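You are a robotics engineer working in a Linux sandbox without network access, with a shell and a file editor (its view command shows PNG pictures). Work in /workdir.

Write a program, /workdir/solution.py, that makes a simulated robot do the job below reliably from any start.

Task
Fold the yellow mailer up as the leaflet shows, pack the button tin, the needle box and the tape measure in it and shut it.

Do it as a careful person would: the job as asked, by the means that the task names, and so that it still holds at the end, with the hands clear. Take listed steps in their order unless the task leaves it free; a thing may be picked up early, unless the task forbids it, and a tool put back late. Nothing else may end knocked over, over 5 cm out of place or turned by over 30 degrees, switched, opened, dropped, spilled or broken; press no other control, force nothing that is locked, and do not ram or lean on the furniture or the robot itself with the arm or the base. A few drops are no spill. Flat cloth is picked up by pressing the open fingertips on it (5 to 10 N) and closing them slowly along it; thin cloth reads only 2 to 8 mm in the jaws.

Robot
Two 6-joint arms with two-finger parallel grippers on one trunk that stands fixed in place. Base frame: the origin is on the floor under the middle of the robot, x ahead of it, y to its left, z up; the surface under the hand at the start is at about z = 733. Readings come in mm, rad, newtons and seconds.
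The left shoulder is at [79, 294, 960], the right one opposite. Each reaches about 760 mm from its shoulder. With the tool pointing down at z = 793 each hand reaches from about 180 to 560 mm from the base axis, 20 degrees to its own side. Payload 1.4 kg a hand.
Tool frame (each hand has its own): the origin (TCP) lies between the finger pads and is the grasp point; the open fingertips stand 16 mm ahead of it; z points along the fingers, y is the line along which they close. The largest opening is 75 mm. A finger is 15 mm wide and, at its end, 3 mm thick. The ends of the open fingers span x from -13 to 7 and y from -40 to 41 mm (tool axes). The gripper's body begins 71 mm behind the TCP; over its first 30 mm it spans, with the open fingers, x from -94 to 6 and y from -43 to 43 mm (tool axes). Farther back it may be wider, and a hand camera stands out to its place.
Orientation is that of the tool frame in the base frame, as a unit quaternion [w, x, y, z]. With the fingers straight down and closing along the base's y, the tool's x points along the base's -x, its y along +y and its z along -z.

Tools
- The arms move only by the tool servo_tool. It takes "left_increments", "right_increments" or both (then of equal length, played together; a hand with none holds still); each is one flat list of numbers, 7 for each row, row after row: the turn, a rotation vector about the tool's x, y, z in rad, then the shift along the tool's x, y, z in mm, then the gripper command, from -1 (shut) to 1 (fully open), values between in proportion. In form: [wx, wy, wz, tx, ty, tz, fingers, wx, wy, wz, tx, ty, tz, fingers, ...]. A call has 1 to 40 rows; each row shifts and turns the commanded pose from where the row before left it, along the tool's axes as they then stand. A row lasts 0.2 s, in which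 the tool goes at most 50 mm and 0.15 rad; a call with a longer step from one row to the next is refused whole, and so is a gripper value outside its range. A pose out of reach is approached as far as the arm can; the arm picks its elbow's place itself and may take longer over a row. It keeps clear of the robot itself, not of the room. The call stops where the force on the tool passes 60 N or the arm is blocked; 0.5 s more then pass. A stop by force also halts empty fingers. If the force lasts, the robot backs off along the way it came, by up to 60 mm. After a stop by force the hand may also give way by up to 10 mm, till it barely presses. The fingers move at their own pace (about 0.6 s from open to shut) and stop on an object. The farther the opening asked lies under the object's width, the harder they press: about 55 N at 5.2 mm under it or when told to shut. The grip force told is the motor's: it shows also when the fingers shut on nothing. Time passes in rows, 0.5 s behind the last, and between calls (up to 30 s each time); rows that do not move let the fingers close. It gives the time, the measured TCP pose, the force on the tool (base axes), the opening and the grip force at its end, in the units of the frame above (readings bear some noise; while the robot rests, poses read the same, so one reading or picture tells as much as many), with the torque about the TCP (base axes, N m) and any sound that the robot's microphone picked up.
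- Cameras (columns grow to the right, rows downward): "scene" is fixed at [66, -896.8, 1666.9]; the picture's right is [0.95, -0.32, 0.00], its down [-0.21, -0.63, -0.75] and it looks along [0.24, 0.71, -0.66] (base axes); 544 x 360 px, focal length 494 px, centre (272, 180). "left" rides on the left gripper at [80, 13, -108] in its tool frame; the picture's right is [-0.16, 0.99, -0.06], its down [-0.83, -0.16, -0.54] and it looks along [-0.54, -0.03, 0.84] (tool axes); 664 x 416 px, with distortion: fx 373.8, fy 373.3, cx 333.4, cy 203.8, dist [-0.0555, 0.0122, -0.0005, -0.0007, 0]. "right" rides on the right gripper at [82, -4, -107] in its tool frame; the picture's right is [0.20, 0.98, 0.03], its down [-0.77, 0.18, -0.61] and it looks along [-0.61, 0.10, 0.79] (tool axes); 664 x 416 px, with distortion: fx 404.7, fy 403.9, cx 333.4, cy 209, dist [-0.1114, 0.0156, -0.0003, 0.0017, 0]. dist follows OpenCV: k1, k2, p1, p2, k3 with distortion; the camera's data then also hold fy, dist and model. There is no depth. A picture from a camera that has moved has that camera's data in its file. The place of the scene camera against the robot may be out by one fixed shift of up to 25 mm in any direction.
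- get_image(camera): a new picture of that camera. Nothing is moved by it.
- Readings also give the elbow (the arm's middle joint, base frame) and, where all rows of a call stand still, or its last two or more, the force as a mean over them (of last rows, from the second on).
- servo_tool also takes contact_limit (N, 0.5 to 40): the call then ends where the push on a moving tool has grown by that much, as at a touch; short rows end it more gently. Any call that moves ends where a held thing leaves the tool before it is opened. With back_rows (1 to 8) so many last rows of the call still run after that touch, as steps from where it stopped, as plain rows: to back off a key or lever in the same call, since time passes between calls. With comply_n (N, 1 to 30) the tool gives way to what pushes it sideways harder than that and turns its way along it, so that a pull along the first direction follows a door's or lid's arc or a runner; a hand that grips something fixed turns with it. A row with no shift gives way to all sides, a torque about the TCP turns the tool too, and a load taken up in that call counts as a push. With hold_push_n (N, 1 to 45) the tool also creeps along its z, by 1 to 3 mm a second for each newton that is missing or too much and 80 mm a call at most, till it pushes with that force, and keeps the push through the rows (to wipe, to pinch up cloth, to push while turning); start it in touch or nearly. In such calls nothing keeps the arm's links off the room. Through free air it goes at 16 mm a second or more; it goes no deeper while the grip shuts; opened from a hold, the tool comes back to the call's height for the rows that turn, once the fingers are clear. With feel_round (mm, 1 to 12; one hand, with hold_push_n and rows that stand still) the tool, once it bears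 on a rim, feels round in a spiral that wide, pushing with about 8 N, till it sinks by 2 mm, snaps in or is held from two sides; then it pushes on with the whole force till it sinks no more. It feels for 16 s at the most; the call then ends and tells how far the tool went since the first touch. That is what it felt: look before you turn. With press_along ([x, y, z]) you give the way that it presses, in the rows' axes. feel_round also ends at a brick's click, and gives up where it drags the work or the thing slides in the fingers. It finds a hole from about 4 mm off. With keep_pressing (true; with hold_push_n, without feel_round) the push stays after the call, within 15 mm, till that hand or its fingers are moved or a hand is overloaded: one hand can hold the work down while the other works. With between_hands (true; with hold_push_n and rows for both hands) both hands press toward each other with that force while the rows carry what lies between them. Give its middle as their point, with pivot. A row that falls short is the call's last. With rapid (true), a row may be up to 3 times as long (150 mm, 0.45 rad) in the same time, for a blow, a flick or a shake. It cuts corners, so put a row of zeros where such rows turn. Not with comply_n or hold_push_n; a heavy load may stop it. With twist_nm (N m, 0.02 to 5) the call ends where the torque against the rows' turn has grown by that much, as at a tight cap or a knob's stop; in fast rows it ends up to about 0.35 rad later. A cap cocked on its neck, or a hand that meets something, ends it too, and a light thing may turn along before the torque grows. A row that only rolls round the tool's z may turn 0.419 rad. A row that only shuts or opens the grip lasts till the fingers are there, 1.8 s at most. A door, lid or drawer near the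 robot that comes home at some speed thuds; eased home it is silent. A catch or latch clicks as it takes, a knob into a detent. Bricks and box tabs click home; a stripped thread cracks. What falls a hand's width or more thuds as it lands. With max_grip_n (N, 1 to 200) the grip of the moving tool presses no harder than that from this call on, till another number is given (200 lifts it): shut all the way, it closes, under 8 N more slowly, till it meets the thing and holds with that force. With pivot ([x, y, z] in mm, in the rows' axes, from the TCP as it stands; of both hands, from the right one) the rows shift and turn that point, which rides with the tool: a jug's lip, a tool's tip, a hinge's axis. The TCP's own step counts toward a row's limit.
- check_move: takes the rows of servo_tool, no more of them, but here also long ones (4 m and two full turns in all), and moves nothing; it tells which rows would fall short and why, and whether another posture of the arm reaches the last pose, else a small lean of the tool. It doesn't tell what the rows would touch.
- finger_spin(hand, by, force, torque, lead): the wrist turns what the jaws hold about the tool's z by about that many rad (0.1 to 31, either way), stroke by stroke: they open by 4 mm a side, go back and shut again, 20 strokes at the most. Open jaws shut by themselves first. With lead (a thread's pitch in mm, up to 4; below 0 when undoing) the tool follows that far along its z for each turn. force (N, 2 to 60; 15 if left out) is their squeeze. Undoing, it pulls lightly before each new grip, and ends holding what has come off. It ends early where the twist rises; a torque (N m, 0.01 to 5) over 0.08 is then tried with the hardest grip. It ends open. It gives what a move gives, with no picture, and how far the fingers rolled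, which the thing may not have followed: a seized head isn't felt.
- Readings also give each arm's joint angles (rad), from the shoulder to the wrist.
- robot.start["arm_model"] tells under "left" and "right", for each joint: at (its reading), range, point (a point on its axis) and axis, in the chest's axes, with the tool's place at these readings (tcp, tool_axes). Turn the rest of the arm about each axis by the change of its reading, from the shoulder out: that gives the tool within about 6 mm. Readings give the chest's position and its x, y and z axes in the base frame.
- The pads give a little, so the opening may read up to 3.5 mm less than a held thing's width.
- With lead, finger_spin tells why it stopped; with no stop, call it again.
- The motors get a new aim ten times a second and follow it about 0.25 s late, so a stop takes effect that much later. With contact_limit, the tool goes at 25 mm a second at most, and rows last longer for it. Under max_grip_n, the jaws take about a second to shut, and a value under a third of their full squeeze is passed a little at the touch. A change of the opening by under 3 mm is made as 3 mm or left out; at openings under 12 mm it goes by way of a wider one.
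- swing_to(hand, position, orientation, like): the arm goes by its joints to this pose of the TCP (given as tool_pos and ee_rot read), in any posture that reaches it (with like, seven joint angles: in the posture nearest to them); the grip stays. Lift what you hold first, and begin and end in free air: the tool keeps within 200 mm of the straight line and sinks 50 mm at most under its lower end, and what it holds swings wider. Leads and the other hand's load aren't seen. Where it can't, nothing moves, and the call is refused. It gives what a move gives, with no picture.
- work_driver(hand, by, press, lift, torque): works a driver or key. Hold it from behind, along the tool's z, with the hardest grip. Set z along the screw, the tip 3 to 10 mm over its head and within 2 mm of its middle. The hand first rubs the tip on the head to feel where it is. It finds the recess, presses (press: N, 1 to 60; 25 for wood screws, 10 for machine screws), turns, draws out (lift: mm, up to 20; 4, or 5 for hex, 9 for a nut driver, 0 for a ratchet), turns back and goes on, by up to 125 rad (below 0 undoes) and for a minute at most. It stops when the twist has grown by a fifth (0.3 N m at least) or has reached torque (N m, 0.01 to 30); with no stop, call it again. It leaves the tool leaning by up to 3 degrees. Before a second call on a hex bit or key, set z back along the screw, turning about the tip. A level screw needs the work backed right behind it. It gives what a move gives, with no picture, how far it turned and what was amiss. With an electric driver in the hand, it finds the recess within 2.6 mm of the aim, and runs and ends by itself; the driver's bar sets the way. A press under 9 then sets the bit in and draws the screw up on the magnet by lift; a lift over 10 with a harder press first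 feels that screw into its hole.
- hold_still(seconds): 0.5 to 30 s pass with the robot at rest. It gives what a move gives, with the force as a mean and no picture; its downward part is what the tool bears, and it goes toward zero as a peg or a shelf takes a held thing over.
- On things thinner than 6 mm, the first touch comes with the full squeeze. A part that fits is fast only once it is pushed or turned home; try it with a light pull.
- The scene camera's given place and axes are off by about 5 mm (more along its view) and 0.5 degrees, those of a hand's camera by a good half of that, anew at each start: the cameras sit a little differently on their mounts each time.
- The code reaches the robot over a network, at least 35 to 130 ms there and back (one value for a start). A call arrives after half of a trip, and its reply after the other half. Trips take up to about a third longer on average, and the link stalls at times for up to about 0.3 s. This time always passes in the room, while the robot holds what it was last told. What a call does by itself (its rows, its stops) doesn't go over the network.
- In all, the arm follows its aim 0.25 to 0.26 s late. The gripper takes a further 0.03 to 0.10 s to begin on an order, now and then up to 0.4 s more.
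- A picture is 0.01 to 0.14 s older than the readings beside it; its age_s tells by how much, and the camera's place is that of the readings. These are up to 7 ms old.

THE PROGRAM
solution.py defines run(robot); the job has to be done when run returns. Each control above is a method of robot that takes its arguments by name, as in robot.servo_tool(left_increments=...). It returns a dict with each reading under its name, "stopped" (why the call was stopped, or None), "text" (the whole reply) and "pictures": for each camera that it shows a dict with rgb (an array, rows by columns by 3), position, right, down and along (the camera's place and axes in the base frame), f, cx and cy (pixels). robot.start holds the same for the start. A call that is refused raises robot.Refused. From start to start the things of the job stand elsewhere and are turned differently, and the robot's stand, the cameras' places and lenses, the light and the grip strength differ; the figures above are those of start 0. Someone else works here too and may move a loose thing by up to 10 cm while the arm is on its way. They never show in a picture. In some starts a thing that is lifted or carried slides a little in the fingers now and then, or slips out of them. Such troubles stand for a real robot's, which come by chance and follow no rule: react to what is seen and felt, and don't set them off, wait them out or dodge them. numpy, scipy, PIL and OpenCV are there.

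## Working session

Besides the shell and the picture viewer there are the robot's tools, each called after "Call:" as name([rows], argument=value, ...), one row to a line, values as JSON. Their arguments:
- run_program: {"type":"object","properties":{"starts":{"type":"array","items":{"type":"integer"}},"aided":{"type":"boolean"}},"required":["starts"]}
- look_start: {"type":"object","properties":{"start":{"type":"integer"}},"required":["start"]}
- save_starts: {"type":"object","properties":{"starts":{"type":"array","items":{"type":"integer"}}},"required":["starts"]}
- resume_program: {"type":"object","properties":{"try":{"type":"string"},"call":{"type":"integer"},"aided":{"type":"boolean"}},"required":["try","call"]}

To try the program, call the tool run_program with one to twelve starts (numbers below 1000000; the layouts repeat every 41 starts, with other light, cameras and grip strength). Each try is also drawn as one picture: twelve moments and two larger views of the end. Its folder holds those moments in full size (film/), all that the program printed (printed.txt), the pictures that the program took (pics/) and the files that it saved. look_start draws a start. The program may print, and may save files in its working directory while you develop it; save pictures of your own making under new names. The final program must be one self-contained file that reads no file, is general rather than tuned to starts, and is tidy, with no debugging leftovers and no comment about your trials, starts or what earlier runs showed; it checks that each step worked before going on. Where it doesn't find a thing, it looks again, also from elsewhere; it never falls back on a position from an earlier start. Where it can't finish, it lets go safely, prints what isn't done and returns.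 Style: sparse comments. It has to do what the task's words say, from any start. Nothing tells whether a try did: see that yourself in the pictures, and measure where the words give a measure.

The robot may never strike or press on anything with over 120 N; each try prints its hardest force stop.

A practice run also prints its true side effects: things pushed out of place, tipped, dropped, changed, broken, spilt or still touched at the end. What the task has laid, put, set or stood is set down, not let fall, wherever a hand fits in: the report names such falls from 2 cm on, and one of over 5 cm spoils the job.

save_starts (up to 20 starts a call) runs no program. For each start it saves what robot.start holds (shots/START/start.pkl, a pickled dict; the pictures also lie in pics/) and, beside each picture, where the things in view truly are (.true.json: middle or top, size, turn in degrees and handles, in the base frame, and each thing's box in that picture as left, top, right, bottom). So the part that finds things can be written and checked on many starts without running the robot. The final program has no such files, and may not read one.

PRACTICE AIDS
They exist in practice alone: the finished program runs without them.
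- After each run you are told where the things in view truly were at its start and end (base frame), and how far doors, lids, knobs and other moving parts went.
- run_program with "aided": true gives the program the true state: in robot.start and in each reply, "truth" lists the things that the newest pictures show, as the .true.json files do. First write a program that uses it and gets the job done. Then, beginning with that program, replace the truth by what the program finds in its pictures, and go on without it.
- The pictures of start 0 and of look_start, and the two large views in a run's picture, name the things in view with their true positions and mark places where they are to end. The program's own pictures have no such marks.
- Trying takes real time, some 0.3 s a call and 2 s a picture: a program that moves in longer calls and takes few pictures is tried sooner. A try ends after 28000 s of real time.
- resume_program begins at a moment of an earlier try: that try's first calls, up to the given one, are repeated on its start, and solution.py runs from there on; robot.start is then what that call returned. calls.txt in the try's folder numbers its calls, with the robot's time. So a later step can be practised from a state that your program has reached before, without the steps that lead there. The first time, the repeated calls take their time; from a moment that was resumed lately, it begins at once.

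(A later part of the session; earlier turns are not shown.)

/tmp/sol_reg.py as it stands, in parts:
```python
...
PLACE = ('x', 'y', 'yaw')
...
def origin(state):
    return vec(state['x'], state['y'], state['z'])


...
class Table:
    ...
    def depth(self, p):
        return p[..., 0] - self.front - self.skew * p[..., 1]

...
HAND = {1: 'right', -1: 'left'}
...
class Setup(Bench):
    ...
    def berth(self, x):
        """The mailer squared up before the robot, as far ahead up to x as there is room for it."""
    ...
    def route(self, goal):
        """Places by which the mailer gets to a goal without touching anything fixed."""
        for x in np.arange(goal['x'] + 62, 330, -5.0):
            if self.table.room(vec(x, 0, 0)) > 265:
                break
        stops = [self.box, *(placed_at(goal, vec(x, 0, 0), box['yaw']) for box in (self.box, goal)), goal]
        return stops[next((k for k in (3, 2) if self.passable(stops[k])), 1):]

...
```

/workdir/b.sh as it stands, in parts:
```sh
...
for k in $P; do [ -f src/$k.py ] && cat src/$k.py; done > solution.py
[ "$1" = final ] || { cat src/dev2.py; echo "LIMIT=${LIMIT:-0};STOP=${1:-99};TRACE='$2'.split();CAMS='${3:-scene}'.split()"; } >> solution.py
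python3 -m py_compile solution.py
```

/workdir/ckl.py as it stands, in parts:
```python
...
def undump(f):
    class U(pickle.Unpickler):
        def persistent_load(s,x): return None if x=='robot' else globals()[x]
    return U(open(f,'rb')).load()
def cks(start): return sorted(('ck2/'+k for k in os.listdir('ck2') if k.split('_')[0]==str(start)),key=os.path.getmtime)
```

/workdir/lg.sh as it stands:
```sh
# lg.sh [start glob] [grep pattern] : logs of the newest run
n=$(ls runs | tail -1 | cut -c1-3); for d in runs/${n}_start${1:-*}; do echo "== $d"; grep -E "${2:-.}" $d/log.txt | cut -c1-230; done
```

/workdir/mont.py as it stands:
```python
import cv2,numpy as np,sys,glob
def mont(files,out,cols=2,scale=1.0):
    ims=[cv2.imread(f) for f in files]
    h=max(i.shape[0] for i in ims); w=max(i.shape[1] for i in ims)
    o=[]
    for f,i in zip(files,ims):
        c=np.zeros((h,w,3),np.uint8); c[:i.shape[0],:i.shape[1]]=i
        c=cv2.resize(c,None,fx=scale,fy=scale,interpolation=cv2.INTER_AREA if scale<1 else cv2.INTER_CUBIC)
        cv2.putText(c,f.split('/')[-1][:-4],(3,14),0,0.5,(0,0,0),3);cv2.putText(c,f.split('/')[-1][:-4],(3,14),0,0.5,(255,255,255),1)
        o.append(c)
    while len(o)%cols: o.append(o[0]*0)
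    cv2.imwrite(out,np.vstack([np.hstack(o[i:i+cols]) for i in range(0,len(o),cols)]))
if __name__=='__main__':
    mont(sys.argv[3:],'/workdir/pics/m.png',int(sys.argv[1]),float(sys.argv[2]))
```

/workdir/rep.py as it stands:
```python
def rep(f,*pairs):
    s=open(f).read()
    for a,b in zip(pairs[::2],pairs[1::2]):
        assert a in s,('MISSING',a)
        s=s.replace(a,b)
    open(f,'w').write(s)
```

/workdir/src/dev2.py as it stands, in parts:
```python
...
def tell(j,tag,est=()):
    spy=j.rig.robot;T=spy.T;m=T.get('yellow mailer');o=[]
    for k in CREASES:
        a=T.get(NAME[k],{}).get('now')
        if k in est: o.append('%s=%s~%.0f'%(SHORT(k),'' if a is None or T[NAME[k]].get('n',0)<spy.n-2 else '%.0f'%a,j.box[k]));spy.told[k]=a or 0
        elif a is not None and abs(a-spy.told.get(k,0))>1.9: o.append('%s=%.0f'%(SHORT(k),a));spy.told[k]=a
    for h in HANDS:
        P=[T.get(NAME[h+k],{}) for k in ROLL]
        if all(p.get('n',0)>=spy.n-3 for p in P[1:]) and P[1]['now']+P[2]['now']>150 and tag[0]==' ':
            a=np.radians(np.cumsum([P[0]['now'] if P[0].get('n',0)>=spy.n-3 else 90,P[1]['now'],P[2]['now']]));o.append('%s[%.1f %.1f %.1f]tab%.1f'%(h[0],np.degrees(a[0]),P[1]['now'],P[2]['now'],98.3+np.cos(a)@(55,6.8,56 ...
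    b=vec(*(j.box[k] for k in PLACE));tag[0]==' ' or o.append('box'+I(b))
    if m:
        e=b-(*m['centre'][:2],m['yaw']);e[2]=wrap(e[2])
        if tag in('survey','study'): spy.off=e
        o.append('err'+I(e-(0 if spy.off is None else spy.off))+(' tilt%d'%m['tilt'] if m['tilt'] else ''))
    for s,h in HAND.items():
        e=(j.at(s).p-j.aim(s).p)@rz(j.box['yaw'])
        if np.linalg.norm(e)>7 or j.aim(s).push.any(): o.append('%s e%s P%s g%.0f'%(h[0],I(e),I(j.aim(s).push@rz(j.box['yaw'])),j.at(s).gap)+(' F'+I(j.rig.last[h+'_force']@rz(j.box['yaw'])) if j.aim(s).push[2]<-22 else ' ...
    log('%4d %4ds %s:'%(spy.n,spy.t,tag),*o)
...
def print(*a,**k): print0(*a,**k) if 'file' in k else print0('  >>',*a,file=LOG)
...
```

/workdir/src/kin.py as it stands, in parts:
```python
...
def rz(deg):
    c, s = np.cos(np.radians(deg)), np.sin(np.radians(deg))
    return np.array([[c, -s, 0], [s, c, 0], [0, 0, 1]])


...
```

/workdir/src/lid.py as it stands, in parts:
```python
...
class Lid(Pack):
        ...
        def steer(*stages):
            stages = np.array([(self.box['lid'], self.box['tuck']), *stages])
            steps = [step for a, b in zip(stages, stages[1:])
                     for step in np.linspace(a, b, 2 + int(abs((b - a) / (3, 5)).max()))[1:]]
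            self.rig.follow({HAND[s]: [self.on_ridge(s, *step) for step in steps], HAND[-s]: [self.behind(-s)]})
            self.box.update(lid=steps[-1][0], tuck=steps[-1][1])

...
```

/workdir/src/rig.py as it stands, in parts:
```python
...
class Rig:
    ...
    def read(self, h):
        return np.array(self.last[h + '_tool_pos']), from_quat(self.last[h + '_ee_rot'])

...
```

```bash
cd /workdir && sed -n '1,30p' runs/116_start24/log.txt | cut -c1-200; echo ...; sed -n '/CK 13/,$p' runs/116_start24/log.txt | cut -c1-220
```

```text
  98  112s survey: box(478,32,-133) err(0,0,0)
CK 0 survey call 98
 102   button tin (660,252,723) seen (670,253,723,1) true(675,249,736,68,0)
 106   button tin (670,253,723) seen (669,254,726,13) true(675,249,736,68,0)
 121   button tin (422,467,723) seen (421,465,723,10) true(431,468,736,98,0)
 126   tape measure (696,-228,723) seen (707,-225,723,0) true(697,-237,733,133,0)
 131   tape measure (707,-225,723) seen (706,-226,723,14) true(697,-237,733,133,0)
 135   tape measure (706,-226,723) seen (691,-231,730,23) true(697,-237,733,133,0)
 150   tape measure (706,-226,723) seen (719,-226,723,0) true(710,-237,733,134,0)
 155   tape measure (719,-226,723) seen (718,-228,723,14) true(710,-237,733,134,0)
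 159   tape measure (718,-228,723) seen (708,-229,730,17) true(710,-237,733,134,0)
 196   tape measure (712,-232,723) seen (719,-229,723,11) true(710,-237,733,134,0)
 200   tape measure (719,-229,723) seen (707,-232,733,19) true(710,-237,733,134,0)
 215   tape measure (719,-229,723) seen (722,-222,723,10) true(714,-233,733,128,0)
 219   tape measure (722,-222,723) seen (712,-225,731,10) true(714,-233,733,128,0)
 234   tape measure (722,-222,723) seen (723,-221,723,-8) true(715,-232,733,128,0)
 238   tape measure (723,-221,723) seen (713,-226,732,-8) true(715,-232,733,128,0)
  >> trouble: the tape measure cannot be picked up
 263  344s look_round 692 0.93: box(478,32,-133) err(0,0,0)
 274  363s look_round 786 0.94: box(403,2,-93) err(1,-2,-1)
 276  365s square_up: box(403,2,-93) err(1,-2,-1)
CK 1 square_up call 276
 326  411s study: box(403,2,-93) err(0,0,0)
CK 2 study call 326
 330  416s look_round 782 0.95: RbE=0~1 box(403,2,-93) err(0,0,0)
 335  427s crease_back_ear 151 0.97: RbE=0~-0 box(402,2,-92) err(0,0,0) l e(-1,-3,2) P(0,0,-20) g0
 344  446s crease_back_ear 143 0.84: RbE=90~92 box(405,2,-93) err(2,0,0) l e(-1,-3,2) P(0,0,-20) g0
 348  453s crease_back_ear: box(405,2,-93) err(2,0,0)
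CK 3 crease_back_ear 1 call 348
 353  457s look_round 782 0.94: LbE=0~0 box(403,2,-93) err(0,0,0)
...
CK 13 pack needle box call 793
 797 1186s look_round 847 0.86: box(410,-1,-88) err(3,1,1)
 801   tape measure (723,-221,723) seen (726,-220,722,11) true(720,-229,733,124,0)
 805   tape measure (726,-220,722) seen (715,-223,732,14) true(720,-229,733,124,0)
 817   tape measure (726,-220,722) seen (727,-218,722,13) true(720,-229,733,124,0)
 821   tape measure (727,-218,722) seen (716,-219,730,25) true(720,-229,733,124,0)
 835   tape measure (727,-218,722) seen (728,-216,722,0) true(723,-226,733,122,0)
 839   tape measure (728,-216,722) seen (719,-217,730,9) true(723,-226,733,122,0)
 854   tape measure (728,-216,722) seen (732,-213,722,-4) true(726,-223,733,118,0)
 858   tape measure (732,-213,722) seen (721,-215,731,6) true(726,-223,733,118,0)
 897   tape measure (724,-216,722) seen (732,-215,722,10) true(726,-223,733,118,0)
 901   tape measure (732,-215,722) seen (722,-216,731,20) true(726,-223,733,118,0)
  >> trouble: the tape measure is out of reach
 926 1368s look_round 295 0.48: LbE=90 LfE=90 box(523,-46,-96) err(58,-4,0) tilt90
  >> trouble: the front wall is not in the fingers
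 943 1391s look_round FAILED: box(523,-46,-96) err(25,10,-17) tilt90
 971 1423s look_round FAILED: box(595,-28,-228) err(97,28,-148) tilt90
  >> trouble: the mailer is not as expected
FAILED
 984 1435s end: box(595,-28,-228) err(97,28,-148) tilt90
real 1750s
```

```bash
cd /workdir && cut -c1-220 runs/116_start36/log.txt
```

```text
  50   58s survey: box(447,-211,28) err(0,0,0)
CK 0 survey call 50
  54   button tin (520,248,718) seen (524,248,718,14) true(522,251,732,49,0)
  58   button tin (524,248,718) seen (524,249,719,21) true(522,251,732,49,0)
  74   button tin (394,384,718) seen (396,385,718,13) true(390,386,732,70,0)
  79   tape measure (376,168,718) seen (375,169,718,14) true(376,169,731,-127,0)
  83   tape measure (375,169,718) seen (375,171,718,24) true(376,169,731,-127,0)
 100   tape measure (396,483,718) seen (398,482,718,5) true(391,485,731,-75,0)
 105  134s look_round 607 0.88: box(448,-211,28) err(0,0,0)
 116  154s look_round 677 0.92: box(413,-162,-11) err(1,0,1)
 127  177s look_round 443 0.63: RfE=-8 LbE=3 box(309,-24,-87) err(5,-1,-1) tilt2
 138  195s look_round 636 0.73: RfE=-2 box(392,-8,-91) err(3,-4,0) tilt2
 140  197s square_up: b=2 box(392,-8,-91) err(3,-4,0) tilt2
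CK 1 square_up call 140
 192  254s look_round 651 0.76: LW=-12 box(392,-7,-91) err(2,-3,0) tilt2
 244  311s look_round 630 0.72: box(392,-8,-91) err(3,-4,0) tilt2
  >> trouble: the pictures of the blank disagree
 306  380s look_round 631 0.73: box(392,-8,-91) err(3,-4,0) tilt2
 358  440s look_round 667 0.77: box(391,-7,-91) err(2,-3,0) tilt2
  >> trouble: the pictures of the blank disagree
 420  510s look_round 633 0.74: box(393,-8,-91) err(3,-4,0) tilt2
 472  568s look_round 645 0.76: box(391,-7,-91) err(2,-3,0) tilt2
  >> trouble: the pictures of the blank disagree
FAILED
 485  580s end: box(391,-7,-91) err(2,-3,0) tilt2
real 610s
```

View /workdir/runs/116_start36/film.png

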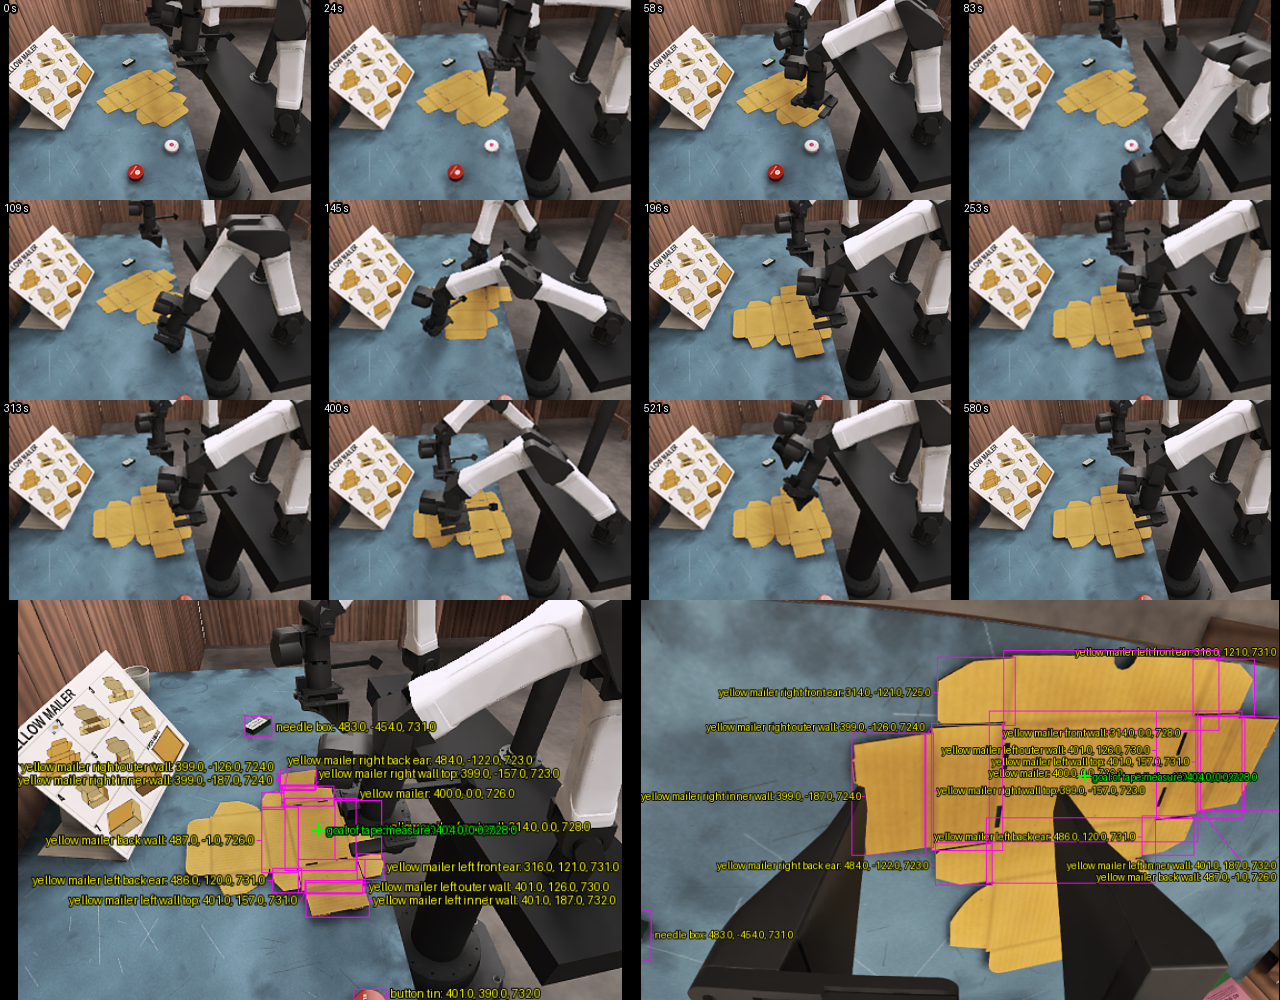

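View /workdir/runs/116_start24/s0135.png

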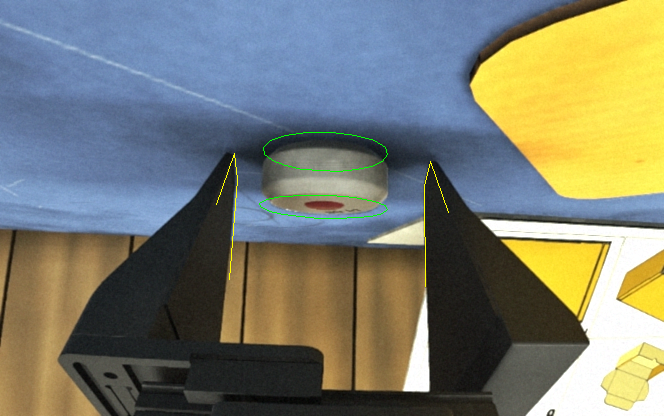

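```bash
cd /workdir && sed -n '130,150p' runs/116_start24/calls.txt | cut -c1-260; python3 pv.py runs/116_start36 3 0.7 104 105 115 116 126 127 2>&1 | tail -3; cat pv.py
```

```text
130 160.7 s hold_still
131 160.8 s get_image
132 163.6 s servo_tool
133 164.9 s servo_tool
134 166.0 s hold_still
135 166.1 s get_image
136 167.7 s servo_tool
137 168.4 s servo_tool
138 169.2 s servo_tool
139 170.0 s servo_tool
140 170.8 s servo_tool
141 176.5 s servo_tool
142 177.9 s servo_tool
143 179.7 s servo_tool
144 181.1 s servo_tool
145 182.5 s servo_tool
146 184.1 s servo_tool
147 184.9 s servo_tool
148 186.1 s servo_tool
149 187.2 s hold_still
150 187.2 s get_image
    run=sorted(glob.glob(f'runs/{sys.argv[1]}*'))[0]
        ~~~~~~~~~~~~~~~~~~~~~~~~~~~~~~~~~~~~~~~~~^^^
IndexError: list index out of range
# pv.py RUN cols scale call... : pictures taken at these calls -> pics/m.png
import sys,glob
from mont import mont
run=sorted(glob.glob(f'runs/{sys.argv[1]}*'))[0]
calls=[int(l.split()[0]) for l in open(run+'/calls.txt') if 'get_image' in l];pics=sorted(glob.glob(run+'/pics/*.png'),key=lambda f:int(f.split('/')[-1].split('_')[0]))
of=dict(zip(calls[::-1],pics[::-1]));mont([of[int(n)] for n in sys.argv[4:]],'pics/m.png',int(sys.argv[2]),float(sys.argv[3]))
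```

```bash
cd /workdir && sed -n '101,140p' runs/116_start36/calls.txt | tr '\n' ';'; python3 pv.py 116_start36 2 0.9 115 116 126 127 137 138 2>&1 | tail -3
```

```text
101 130.0 s servo_tool;102 133.1 s servo_tool;103 134.2 s hold_still;104 134.3 s get_image;105 134.5 s get_image;106 138.8 s servo_tool;107 140.1 s servo_tool;108 144.9 s servo_tool;109 145.9 s servo_tool;110 147.1 s servo_tool;111 148.7 s servo_tool;112 150.1 s servo_tool;113 153.7 s servo_tool;114 154.8 s hold_still;115 154.9 s get_image;116 155.1 s get_image;117 159.9 s servo_tool;118 161.1 s servo_tool;119 168.1 s servo_tool;120 169.1 s servo_tool;121 170.8 s servo_tool;122 172.2 s servo_tool;123 173.6 s servo_tool;124 176.6 s servo_tool;125 177.7 s hold_still;126 177.8 s get_image;127 178.0 s get_image;128 181.7 s servo_tool;129 182.9 s servo_tool;130 186.9 s servo_tool;131 188.0 s servo_tool;132 189.2 s servo_tool;133 190.6 s servo_tool;134 192.0 s servo_tool;135 194.7 s servo_tool;136 195.7 s hold_still;137 195.8 s get_image;138 196.0 s get_image;139 196.3 s get_image;140 197.4 s hold_still;
```

View /workdir/pics/m.png

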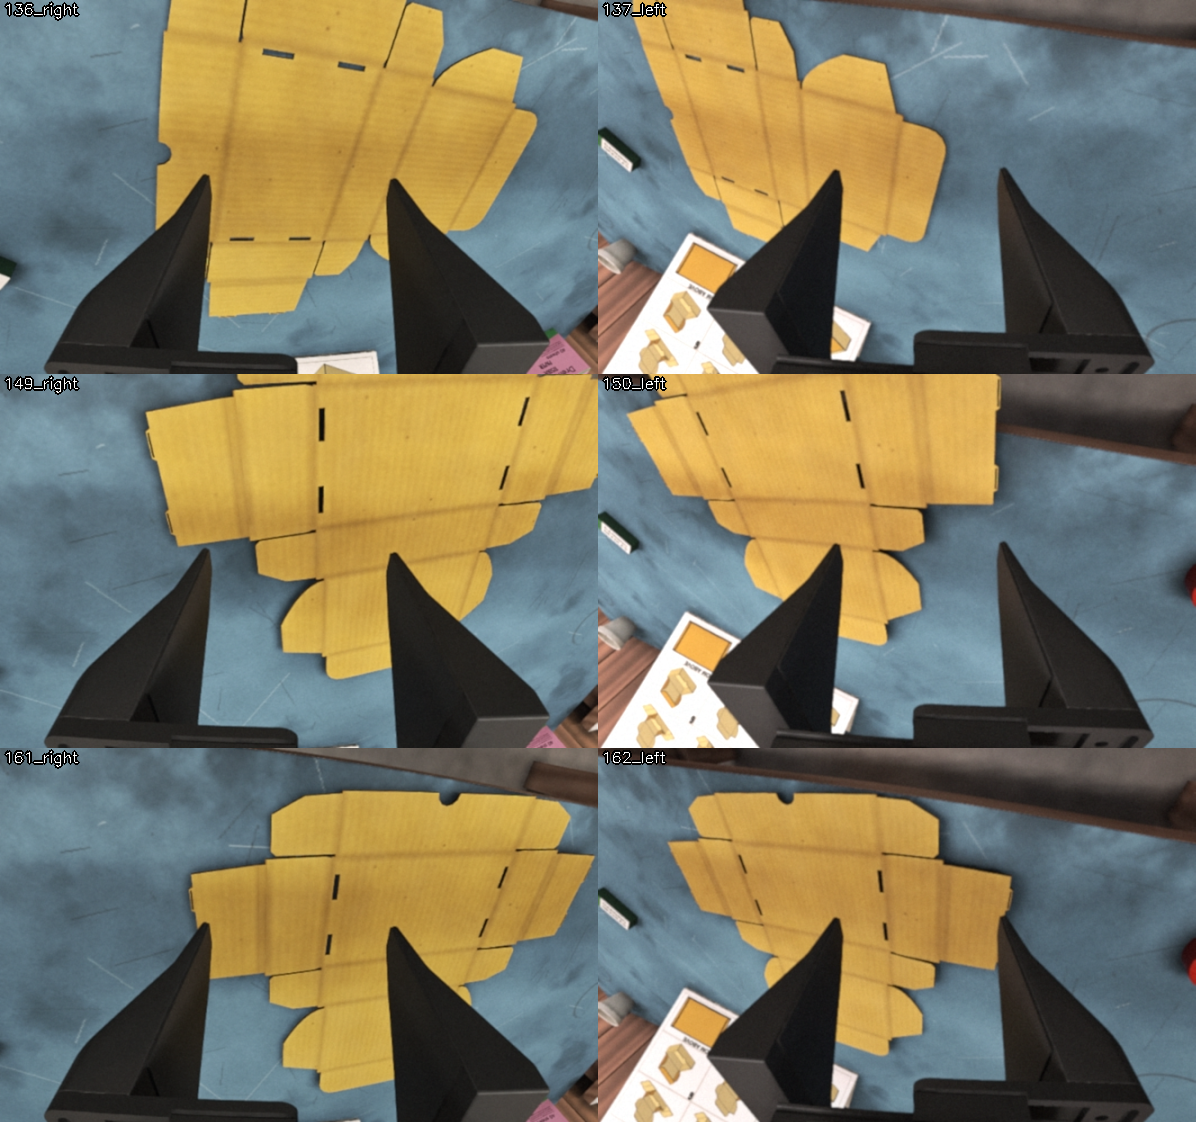

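```bash
cd /workdir && cat ckl.py; cat sq.py | head -60; cat src/box.py
```

```text
import pickle,os,sys
src=open('solution.py').read();exec(src.split('import pickle')[0])
def undump(f):
    class U(pickle.Unpickler):
        def persistent_load(s,x): return None if x=='robot' else globals()[x]
    return U(open(f,'rb')).load()
def cks(start): return sorted(('ck2/'+k for k in os.listdir('ck2') if k.split('_')[0]==str(start)),key=os.path.getmtime)
exec(open('ckl.py').read())
import json,glob,time
I=lambda v:'('+','.join('%d'%x for x in v)+')'
rng=np.random.default_rng(int(sys.argv[1]))
for n in map(int,sys.argv[2:]):
    T={}
    for f in glob.glob('shots/%d/pics/*.true.json'%n): T.update({t['name']:t for t in json.load(open(f))['things']})
    m=T['yellow mailer'];own=bool(cks(n));j=undump(cks(n if own else rng.choice([9,3,5]))[-1])[0];j.rig.chest=166
    j.box.update(dict.fromkeys(CREASES,0.0),x=m['centre'][0]+rng.normal(0,12),y=m['centre'][1]+rng.normal(0,12),yaw=m['yaw']+rng.normal(0,1))
    if not own:
        far=swept(j.box,j.box)[:,0].max()+30;j.table.distance=np.maximum(0,max(far,625)-GRID[...,0]);j.table.front=min(260,max(180,swept(j.box,j.box)[:,0].min()-10))
    j.push=lambda p:None;j.withdraw=lambda s:None;print(n,end=':');t=time.time()
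    for k in range(12):
        g=j.berth(397)
        if np.linalg.norm(origin(g)-origin(j.box))<9+k and abs(wrap(j.box['yaw']+90))<3+k/2: break
        try:
            if j.steer(j.route(g)[0]): print('S',end='')
            else: j.shove();print('p'+I([j.box[k] for k in PLACE]),end='')
        except Trouble as e: print(e,I([j.box[k] for k in PLACE]));break
        for k,d in zip(PLACE,(3,3,1.5)): j.box={**j.box,k:j.box[k]+rng.normal(0,d)}
    else: print('LOOP',end='')
    print(end=' ',flush=True)


def pattern():
    """The mailer's panels: parent, direction away from the crease, the crease's distance, outline."""
    def whole(*half):
        return [*half, *[(-x, y) for x, y in half[::-1]]]

    panels = {
        'base': (None, (0, 0), 0, whole((98.3, -59), (98.3, 59))),
        'front': ('base', (0, -1), 59, whole((4, -103.8), (8.5, -107.5), (10.5, -113.5), (95, -113.5), (95, -59))),
        'back': ('base', (0, 1), 59, whole((95, 59), (95, 114))),
        'lid': ('back', (0, 1), 114, whole((87, 114), (87, 228.7))),
        'tuck': ('lid', (0, 1), 228.7, whole((82, 228.7), (82, 257), (79.3, 267), (72, 274.3), (62, 277)))}
    ear = [(95, 62.3), (145.7, 62.3), (149, 66), (149, 95.7), (123.7, 109.7), (95, 111.7)]
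    side = {
        'outer': ('base', 98.3, [(98.3, -60), (153.3, -60), (153.3, 60), (98.3, 60)]),
        'top': ('outer', 153.3, [(153.3, -56), (160.1, -56), (160.1, 56), (153.3, 56)]),
        'inner': ('top', 160.1, [(160.1, -55.7), (211.7, -53), (211.7, 53), (160.1, 55.7)]),
        'back ear': ('back', 95, ear),
        'front ear': ('front', 95, [(x, -y) for x, y in ear[::-1]]),
        'wing': ('lid', 87, [(87, 116.7), (95, 118), (105, 124.3), (116.7, 138.3), (132, 165), (132, 205.7),
                             (87, 221.4)])}
    for hand, s in (('right', 1), ('left', -1)):
        for name, (parent, crease, outline) in side.items():
            panels[hand + ' ' + name] = (parent if parent in panels else hand + ' ' + parent, (s, 0), crease,
                                         [(s * x, y) for x, y in outline[::s]])
    return {k: (parent, vec(*u, 0), crease, np.c_[outline, np.zeros(len(outline))])
            for k, (parent, u, crease, outline) in panels.items()}


PANELS = pattern()
CREASES = [k for k in PANELS if k != 'base']
UP = vec(0, 0, 1)


def fold(angles):
    """For each panel the axes and shift that take its flat points into the mailer's frame."""
    out = {'base': (np.eye(3), vec(0, 0, 1.5))}
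    for k in CREASES:
        parent, u, crease, _ = PANELS[k]
        R, t = out[parent]
        H = turn(np.radians(angles.get(k, 0.0)) * vec(u[1], -u[0], 0))
        out[k] = R @ H, t + crease * R @ (u - H @ u)
    return out
```

```bash
cd /workdir && cat > t1.py <<'E'
exec(open('ckl.py').read())
I=lambda v:'('+','.join('%d'%x for x in v)+')'
j=undump(cks(36)[-1])[0];print(j.table.front,j.table.skew)
def push(paths):
    for s,p in paths.items():
        print(HAND[s],'entry',I((p[0].p-origin(j.box))@rz(j.box['yaw'])))
        for q in p: print('   ',I(q.p),'z',I(100*q.R[:,2]),'x',I(100*q.R[:,0]),'depth %d'%j.table.depth(q.p))
j.push=push;j.withdraw=lambda s:None
j.box.update(x=413,y=-162,yaw=-11)
g=j.berth(397);print(j.steer(j.route(g)[0]),I([j.box[k] for k in PLACE]))
E
python3 t1.py
```

```text
268 0.12000000000000038
right entry (169,-76,1)
    (565,-269,719) z (24,1,-97) x (-96,-5,-24) depth 329
    (547,-249,719) z (12,1,-99) x (-98,-10,-12) depth 309
    (532,-254,718) z (0,0,-100) x (-99,-9,0) depth 295
    (516,-256,718) z (0,0,-100) x (-99,-9,0) depth 279
    (499,-256,718) z (0,0,-100) x (-99,-9,0) depth 261
    (480,-254,718) z (0,0,-100) x (-99,-10,0) depth 243
    (461,-250,718) z (0,0,-100) x (-99,-12,0) depth 223
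    (442,-243,718) z (0,0,-100) x (-98,-14,0) depth 203
    (423,-233,718) z (0,0,-100) x (-98,-17,0) depth 183
    (404,-221,718) z (0,0,-100) x (-97,-22,0) depth 162
    (385,-206,718) z (0,0,-100) x (-96,-27,0) depth 142
    (368,-189,718) z (0,0,-100) x (-94,-33,0) depth 123
    (352,-170,718) z (0,0,-100) x (-91,-40,0) depth 104
    (337,-149,718) z (0,0,-100) x (-87,-47,0) depth 86
left entry (-132,126,0)
    (307,-12,718) z (0,0,-100) x (-62,78,0) depth 41
    (337,-29,718) z (0,0,-100) x (-64,76,0) depth 73
    (349,-11,718) z (0,0,-100) x (-68,73,0) depth 82
    (362,5,718) z (0,0,-100) x (-71,69,0) depth 93
    (375,21,718) z (0,0,-100) x (-74,66,0) depth 105
    (390,35,718) z (0,0,-100) x (-78,62,0) depth 117
    (405,48,718) z (0,0,-100) x (-80,58,0) depth 131
    (420,60,718) z (0,0,-100) x (-83,55,0) depth 145
    (436,70,718) z (0,0,-100) x (-85,52,0) depth 159
    (452,78,718) z (0,0,-100) x (-87,49,0) depth 174
    (467,86,718) z (0,0,-100) x (-88,46,0) depth 189
    (483,91,718) z (0,0,-100) x (-89,44,0) depth 204
    (498,96,719) z (11,-5,-99) x (-89,41,-12) depth 218
    (513,99,719) z (11,-4,-99) x (-90,40,-12) depth 233
True (397,0,-90)
```

```bash
cd /workdir && cat b.sh; cat src/sight.py; python3 - <<'E'
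from rep import rep
rep('src/dev2.py',"o.append('err'+I(e-","tag[0]==' ' and o.append('T'+I([*m['centre'],m['yaw']]));o.append('err'+I(e-")
E
LIMIT=175 sh b.sh -1 +push scene
```

```text
# b.sh [STOP [TRACE [CAMS]]] dev build; b.sh final
P="kin cam arm box rig track sight table bench setup walls sides pack lid job"
for k in $P; do [ -f src/$k.py ] && cat src/$k.py; done > solution.py
[ "$1" = final ] || { cat src/dev2.py; echo "LIMIT=${LIMIT:-0};STOP=${1:-99};TRACE='$2'.split();CAMS='${3:-scene}'.split()"; } >> solution.py
python3 -m py_compile solution.py


GRID = np.stack(np.meshgrid(np.arange(0, 1000, 4.0), np.arange(-700, 700, 4.0), 0.0, indexing='ij'), -1)[:, :, 0]


def from_above(view, layer, z):
    """A layer of a picture laid out on the grid at height z; zero where it isn't seen."""
    uv, seen = view.project(GRID + z * UP)
    return cv2.remap(layer.astype('f4') * view.free, uv.astype('f4'), None, cv2.INTER_LINEAR) * seen


def footprint(state):
    R, t = frames(state)
    cells = np.zeros(GRID.shape[:2], 'u1')
    for k, (*_, outline) in enumerate(PANELS.values()):
        cv2.fillPoly(cells, [np.round((outline @ R[k].T + t[k] - GRID[0, 0])[:, 1::-1] / 4).astype('i4')], 1)
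    return cells


def find_blank(views, box):
    votes = sum(from_above(view, 2 * view.card - 1, box['z']) for view in views).clip(-1, 1)
    votes = cv2.copyMakeBorder(votes, 75, 75, 75, 75, cv2.BORDER_CONSTANT)
    best = []
    for yaw in range(-270, 90, 5):
        stamp = footprint({**box, 'x': 300, 'y': -400, 'yaw': yaw})[:151, :151].astype('f4')
        _, score, _, (j, i) = cv2.minMaxLoc(cv2.matchTemplate(votes, stamp, cv2.TM_CCORR))
        best.append((score / stamp.sum(), {**box, 'x': GRID[i, j, 0], 'y': GRID[i, j, 1], 'yaw': yaw}))
    return max(best, key=lambda b: b[0])


def fingertips(view):
    """Where the ends of the open fingers seem to lie in the tool's axes."""
    tips = []
    for side in (-39, 39):
        Y, Z = np.meshgrid(side + np.arange(-14, 14, 0.1), np.arange(30, 0, -0.1))
        uv = view.pixels((np.stack([np.full(Y.shape, 6), Y, Z], -1) - view.mount[0]) @ view.mount[1])[0]
        patch = cv2.remap(view.rgb.max(2).astype('f4'), uv.astype('f4'), None, cv2.INTER_LINEAR)
        dark = patch < (np.percentile(patch[-60:], 5) + np.median(patch)) / 2 + 1
        _, labels, stats, _ = cv2.connectedComponentsWithStats(dark.astype('u1'))
        finger = labels == 1 + stats[1:, 4].argmax()
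        row = np.argmax(finger.sum(1) >= 15)
        tips.append((6, np.average(Y[row:row + 20], weights=finger[row:row + 20] + 1e-9), Z[row, 0]))
    return tips


class Sight:
    """The hands' cameras. Pictures of the flat blank tell by how much the arms' readings are off."""

    def __init__(self, rig):
        self.rig = rig
        self.tints, self.tips = {h: [] for h in HANDS}, {h: [] for h in HANDS}
        self.fixes, self.places = [], []

    def view(self, h):
        rig = self.rig
        view = View(rig.picture(h), np.median(self.tints[h] or [(0.5, 1.0)], 0))
        p, R = rig.read(h)
        view.hand, view.q, view.mount = h, rig.angles(h), (R.T @ (view.p - p), R.T @ view.R)
        for k in HANDS:
            solids = rig.arm[k].solids(rig.angles(k), rig.last[k + '_opening'])
            self.placed(view).hide(solids[:3] if k == h else solids)
        if rig.last[h + '_opening'] > 74.5:
            self.tips[h].append(fingertips(view))
        return view

    def placed(self, view):
        view.p, view.R = self.rig.arm[view.hand].camera(view.q, view.mount)
        return view

    def fix(self, view, blank):
        """Finds where a picture was taken against the flat blank."""
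        nudge = climb(lambda d: likeness([view.nudged(d * (5, 5, 5, 1, 1, 1))], blank, 0), np.zeros(6), (3, 1, 0.4))
        fit = refine([view.nudged(nudge * (5, 5, 5, 1, 1, 1))], blank, {}, (25, 4), (14, 10, 7, 5, 3, 2.5, 2.5))
        if fit.met < 60 or fit.share < 0.7:
            return False
        seen, M = fit.views[0], rz(blank['yaw'])
        noise = fit.cover + np.diag(np.repeat((0.4, 0.12), 3) ** 2)
        self.fixes.append((view.hand, view.q, view.mount, self.rig.arm[view.hand].terms(view.q), len(self.places) - 1,
                           M.T @ (seen.p - origin(blank)), M.T @ seen.R, np.linalg.inv(np.linalg.cholesky(noise))))
        r, g, b = np.median(view.smooth[::2, ::2][silhouette(seen, frames(blank)) & (view.votes != 0)], 0)
        self.tints[view.hand].append((b / g, g / r))
        return True

    def calibrate(self, blank):
        """Fits both arms' errors and the blank's places to all fixes; gives the newest place."""
        arms, n = self.rig.arm, len(ERRORS)
        tips = {h: np.median(self.tips[h], 0) for h in HANDS}

        def misses(x):
            errors, places, out, mounts = dict(zip(HANDS, (x[:n], x[n:2 * n]))), x[2 * n + 1:].reshape(-1, 3), [], {}
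            for h, q, mounts[h], terms, k, p, R, whiten in self.fixes:
                (a, A), M = arms[h].camera(q, mounts[h], errors[h], terms), rz(places[k, 2])
                D = A.T @ M @ R
                miss = whiten @ np.r_[A.T @ (M @ p + (*places[k, :2], x[2 * n]) - a),
                                      np.degrees((D - D.T)[(2, 0, 1), (1, 2, 0)]) / 2]
                out.append(miss / (1 + miss @ miss / 30) ** 0.25)
            for h, (c, _) in mounts.items():
                lean, shift = turn(np.radians(errors[h][33:])), errors[h][30:33]
                out += [1000 * (unit(lean @ (tip - c)) - unit(vec(6, y, 16) - c - shift))
                        for tip, y in zip(tips[h], (-39.5, 38.5))]
            return np.concatenate([*out, x[:2 * n] / np.tile(ERRORS, 2), (x[2 * n:] - first[2 * n:]) / 50])

        first = np.r_[arms['left'].errors, arms['right'].errors, blank['z'], np.ravel(self.places)]
        x = least_squares(misses, first, method='lm', ftol=1e-3).x
        good = np.linalg.norm(misses(x)[:6 * len(self.fixes)].reshape(-1, 6), axis=1) < 6.5
        self.fixes = [fix for fix, ok in zip(self.fixes, good) if ok]
        for h, errors in zip(HANDS, (x[:n], x[n:2 * n])):
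            arms[h].errors = errors
            self.rig.rebase(h)
        self.places = list(x[2 * n + 1:].reshape(-1, 3))
        blank = {**blank, 'z': x[2 * n], **dict(zip(PLACE, self.places[-1]))}
        return blank if good.all() else self.calibrate(blank)

    def study(self, views, blank):
        """Takes in pictures of the blank at one place; gives that place, or None if too few of them agree."""
        before = list(self.fixes)
        self.places.append([blank[k] for k in PLACE])
        for _ in range(2):
            self.fixes = list(before)
            count = sum(self.fix(self.placed(view), blank) for view in views)
            blank = self.calibrate(blank)
        kept = [fix[0] for fix in self.fixes if fix[4] == len(self.places) - 1]
        if len(kept) > 0.8 * count and all(kept.count(h) >= 3 for h in HANDS):
            return blank
        self.fixes = before
        self.calibrate(blank)
```

Call:
resume_program(try="116_start36", call=50, aided=true)

```text
start 36: the program ran to its end; ended at 239 s after 177 calls; force stops 0; side effects: none; picture: runs/117_start36/film.png
truly, at the start (base frame, mm): yellow mailer middle [458.0, -207.0, 722.0], turned 29.0 degrees; button tin middle [533.0, 255.0, 732.0], turned 49.0 degrees; yellow mailer inside top [456.0, -203.0, 724.0], turned 29.0 degrees; needle box middle [483.0, -454.0, 731.0], turned 42.0 degrees; tape measure middle [387.0, 173.0, 731.0], turned -127.0 degrees; yellow mailer tuck flap middle [337.0, 15.0, 722.0], turned to -0.0 degrees (shut 90.0, open 0.0); yellow mailer left wall top middle [320.0, -282.0, 722.0], turned to 0.0 degrees (shut 90.0, open 0.0); yellow mailer left inner wall middle [293.0, -296.0, 722.0], turned to 0.0 degrees (shut 90.0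, open 0.0); yellow mailer left outer wall middle [347.0, -267.0, 722.0], turned to -0.0 degrees (shut 90.0, open 0.0); yellow mailer left back ear middle [311.0, -190.0, 722.0], turned to 0.0 degrees (shut 90.0, open 0.0); yellow mailer lid middle [376.0, -56.0, 722.0], turned to -0.0 degrees (shut 90.0, open 0.0); yellow mailer left lid wing middle [281.0, -106.0, 722.0], turned to 0.0 degrees (shut 90.0, open 0.0); yellow mailer left front ear middle [392.0, -340.0, 722.0], turned to -0.0 degrees (shut 90.0, open 0.0); yellow mailer back wall middle [417.0, -131.0, 722.0], turned to -0.0 degrees (shut 90.0, open 0.0); yellow mailer right lid wing middle [469.0, -4.0, 722.0], turned to 0.0 degrees (shut 90.0, open 0.0); yellow mailer front wall middle [499.0, -283.0, 722.0], turned to 0.0 degrees (shut 90.0, open 0.0)
truly, at the end (base frame, mm): yellow mailer middle [533.0, 178.0, 729.0], turned 36.0 degrees; yellow mailer inside top [531.0, 181.0, 731.0], turned 36.0 degrees; needle box middle [483.0, -454.0, 731.0], turned 42.0 degrees; yellow mailer left back ear middle [386.0, 175.0, 730.0], turned to 7.0 degrees (shut 90.0, open 0.0); yellow mailer left lid wing middle [345.0, 254.0, 732.0], turned to -8.1 degrees (shut 90.0, open 0.0); yellow mailer lid middle [432.0, 316.0, 739.0], turned to 2.1 degrees (shut 90.0, open 0.0); yellow mailer back wall middle [482.0, 248.0, 732.0], turned to 2.1 degrees (shut 90.0, open 0.0); yellow mailer left outer wall middle [432.0, 103.0, 724.0], turned to 0.8 degrees (shut 90.0, open 0.0); yellow mailer left wall top middle [407.0, 85.0, 724.0], turned to 0.9 degrees (shut 90.0, open 0.0); yellow mailer left inner wall middle [383.0, 67.0, 724.0], turned to 1.0 degrees (shut 90.0, open 0.0); yellow mailer tuck flap middle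 [384.0, 381.0, 747.0], turned to 1.1 degrees (shut 90.0, open 0.0); yellow mailer left front ear middle [486.0, 38.0, 724.0], turned to 1.4 degrees (shut 90.0, open 0.0); yellow mailer right lid wing middle [517.0, 380.0, 744.0], turned to -0.1 degrees (shut 90.0, open 0.0); yellow mailer right back ear middle [580.0, 318.0, 737.0], turned to -0.1 degrees (shut 90.0, open 0.0); yellow mailer front wall middle [584.0, 108.0, 728.0], turned to 0.7 degrees (shut 90.0, open 0.0); yellow mailer right outer wall middle [635.0, 252.0, 734.0], turned to -1.9 degrees (shut 90.0, open 0.0)
truly, parts that move: yellow mailer tuck flap turns from 90 (shut) to 0 (open) degrees: -0 at the start, -0 to 1.3 on the way, 1.1 at the end; yellow mailer left wall top turns from 90 (shut) to 0 (open) degrees: 0 at the start, 0 to 2.2 on the way, 0.9 at the end; yellow mailer left inner wall turns from 90 (shut) to 0 (open) degrees: 0 at the start, 0 to 1.8 on the way, 1 at the end; yellow mailer left outer wall turns from 90 (shut) to 0 (open) degrees: -0 at the start, -0 to 12.9 on the way, 0.8 at the end; yellow mailer left back ear turns from 90 (shut) to 0 (open) degrees: 0 at the start, -0.4 to 24.5 on the way, 7 at the end; yellow mailer lid turns from 90 (shut) to 0 (open) degrees: -0 at the start, -13.6 to 2.1 on the way, 2.1 at the end; yellow mailer left lid wing turns from 90 (shut) to 0 (open) degrees: 0 at the start, -10.9 to 4 on the way, -8.1 at the end; yellow mailer left front ear turns from 90 (shut) to 0 (open) degrees: -0 at the start, -0 to 1.4 on the way, 1.4 at the end
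```

```bash
cd /workdir && sh lg.sh 36 | sed -n '8,80p' | cut -c1-150
```

```text
 101   tape measure (396,483,718) seen (399,483,718,10) true(393,487,731,-75,0)
 106  135s look_round 615 0.88: box(448,-211,28) err(0,0,0)
 108  137s   push+1.0: T(458,-207,722,29) err(0,0,0)
 110  139s   push+1.1: T(458,-207,722,29) err(0,0,0)
 112  140s   push+1.2: T(458,-207,722,29) err(0,0,0)
 114  141s   push+1.3: T(458,-207,722,29) err(0,0,0)
 116  142s   push+1.4: T(458,-207,722,29) err(0,0,0)
 118  144s   push+1.5: T(458,-207,722,29) err(0,0,0)
 120  145s   push+3.0: T(458,-207,722,29) err(0,0,0) r e(-5,3,0) P(0,0,-3) g0 l e(-1,3,-1) P(0,0,-3) g0
 122  146s   push+6.0: T(458,-207,722,29) err(0,0,0) r e(-5,3,0) P(0,0,-2) g0 l e(-1,2,0) P(0,0,-2) g0
 124  147s   push+6.1: T(458,-210,722,29) err(0,3,0) r e(-13,-3,0) P(2,1,-2) g0 l e(5,5,1) P(-2,-1,-2) g0
 126  149s   push+6.2: T(451,-204,722,21) err(7,-3,8) r e(-9,-11,1) P(-1,2,-2) g0 l e(-1,10,0) P(2,0,-2) g0
 128  151s   push+6.3: T(444,-190,722,11) err(14,-17,18) r e(-7,-7,0) P(0,2,-2) g0 l e(8,2,0) P(2,-1,-2) g0
 130  153s   push+6.4: T(425,-175,722,0) err(33,-32,29) r e(-16,2,0) P(0,2,-2) g0 l e(7,0,1) P(2,-1,-2) g0
 132  154s   push+6.5: T(426,-156,722,-11) err(32,-51,40) r e(-8,5,1) P(0,2,-2) g0 l e(13,-3,2) P(2,-1,-2) g0
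 134  156s   push+7.0: T(427,-156,722,-11) err(31,-51,40) r e(-8,4,2) P(0,1,-1) g0 l e(12,-3,2) P(1,0,-1) g0
 136  157s   push+8.0: T(427,-156,722,-11) err(31,-51,40) l e(5,-3,4) P(0,0,0) g0
 138  158s   push+8.1: T(426,-156,722,-11) err(32,-51,40)
 144  165s look_round 679 0.92: box(416,-161,-11) err(1,-1,1)
 146  167s   push+1.0: T(426,-156,722,-11) err(1,-1,1)
 148  168s   push+1.1: T(426,-156,722,-11) err(1,-1,1)
 150  170s   push+1.2: T(426,-156,722,-11) err(1,-1,1)
 152  171s   push+1.3: T(426,-156,722,-11) err(1,-1,1)
 154  172s   push+1.4: T(426,-156,722,-11) err(1,-1,1)
 156  173s   push+1.5: T(426,-156,722,-11) err(1,-1,1)
 158  175s   push+3.0: T(426,-156,722,-11) err(1,-1,1) r e(-5,-2,0) P(0,0,-3) g0 l e(-2,2,0) P(0,0,-3) g0
 160  176s   push+6.0: T(426,-156,722,-11) err(1,-1,1) r e(-5,-2,0) P(0,0,-2) g0 l e(-2,3,0) P(0,0,-2) g0
 162  177s   push+6.1: T(424,-154,722,-11) err(3,-3,1) r e(4,-4,0) P(-2,1,-2) g0 l e(-4,5,0) P(2,-1,-2) g0
 164  179s   push+6.2: T(421,-143,722,-16) err(6,-14,6) r e(7,-3,1) P(-2,-1,-2) g0 l e(-4,5,0) P(1,2,-2) g0
 166  180s   push+6.3: T(416,-133,722,-24) err(11,-24,14) r e(1,-7,1) P(-2,-1,-2) g0 l e(0,5,0) P(1,2,-2) g0
 168  181s   push+6.4: T(415,-118,722,-31) err(12,-39,21) r e(7,-5,1) P(-2,0,-2) g0 l e(2,8,0) P(1,2,-2) g0
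 170  183s   push+6.5: T(415,-106,722,-36) err(12,-51,26) r e(8,-5,1) P(-2,0,-2) g0 l e(2,7,0) P(1,2,-2) g0
 172  184s   push+6.6: T(415,-91,722,-42) err(12,-66,32) r e(5,-4,1) P(-2,0,-2) g0 l e(3,9,0) P(1,2,-2) g0
 174  185s   push+6.7: T(415,-78,722,-49) err(12,-79,39) r e(4,-5,1) P(-2,0,-2) g0 l e(5,9,0) P(1,2,-2) g0
 176  187s   push+6.8: LbE=3 T(416,-67,722,-52) err(11,-90,42) r e(14,-5,1) P(-2,1,-2) g0 l e(-2,7,1) P(2,2,-2) g0
 178  188s   push+6.9: LbE=5 T(414,-54,722,-55) err(13,-103,45) r e(22,-5,1) P(-2,1,-2) g0 l e(-14,7,1) P(2,1,-2) g0
 180  189s   push+6.10: b=3 lid=-4 LbE=9 T(411,-40,722,-57) err(16,-117,47) r e(29,-5,1) P(-2,1,-2) g0 l e(-25,11,4) P(2,1,-2) g0
 182  191s   push+6.11: b=6 lid=-8 LbE=14 T(407,-24,722,-61) err(20,-133,51) r e(32,-5,1) P(-2,1,-2) g0 l e(-37,15,7) P(2,1,-2) g0
 184  192s   push+6.12: RfE=-26 Lo=5 LbE=17 T(402,-11,732,-63) err(25,-146,53) tilt5 r e(37,-8,2) P(-2,1,-2) g0 l e(-55,19,7) P(2,1,-2) g0
 186  194s   push+6.13: f=5 b=12 lid=-12 Ro=-2 RfE=-80 Lo=13 LbE=24 LW=3 T(424,-12,747,-63) err(3,-145,53) tilt13 r e(42,-6,7) P(-2,2,-2) g0 l e(-45,1
 188  195s   push+7.0: T(424,-12,747,-63) err(3,-145,53) tilt13 r e(41,-6,7) P(0,0,-1) g0 l e(-45,15,11) P(1,0,-1) g0
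 190  196s   push+8.0: f=3 lid=-14 RfE=-76 Lo=7 Lt=2 T(423,-11,749,-63) err(4,-146,53) tilt12
 192  197s   push+8.1: b=2 lid=-8 RfE=-20 Lo=1 LbE=14 LW=-5 T(433,-14,752,-61) err(-6,-143,51) tilt11
 198  204s look_round FAILED: f=1 b=-1 lid=-4 RfE=-33 LbE=-0 box(397,0,-90) err(20,-40,-77) tilt6
  ! 203 ['heard: thud']
 224  238s look_round: b=2 lid=2 LbE=7 LW=-8 box(526,171,35) err(4,-3,0) tilt3
LIMIT
 227  238s end: box(526,171,35) err(4,-3,0) tilt3
real 220s
```

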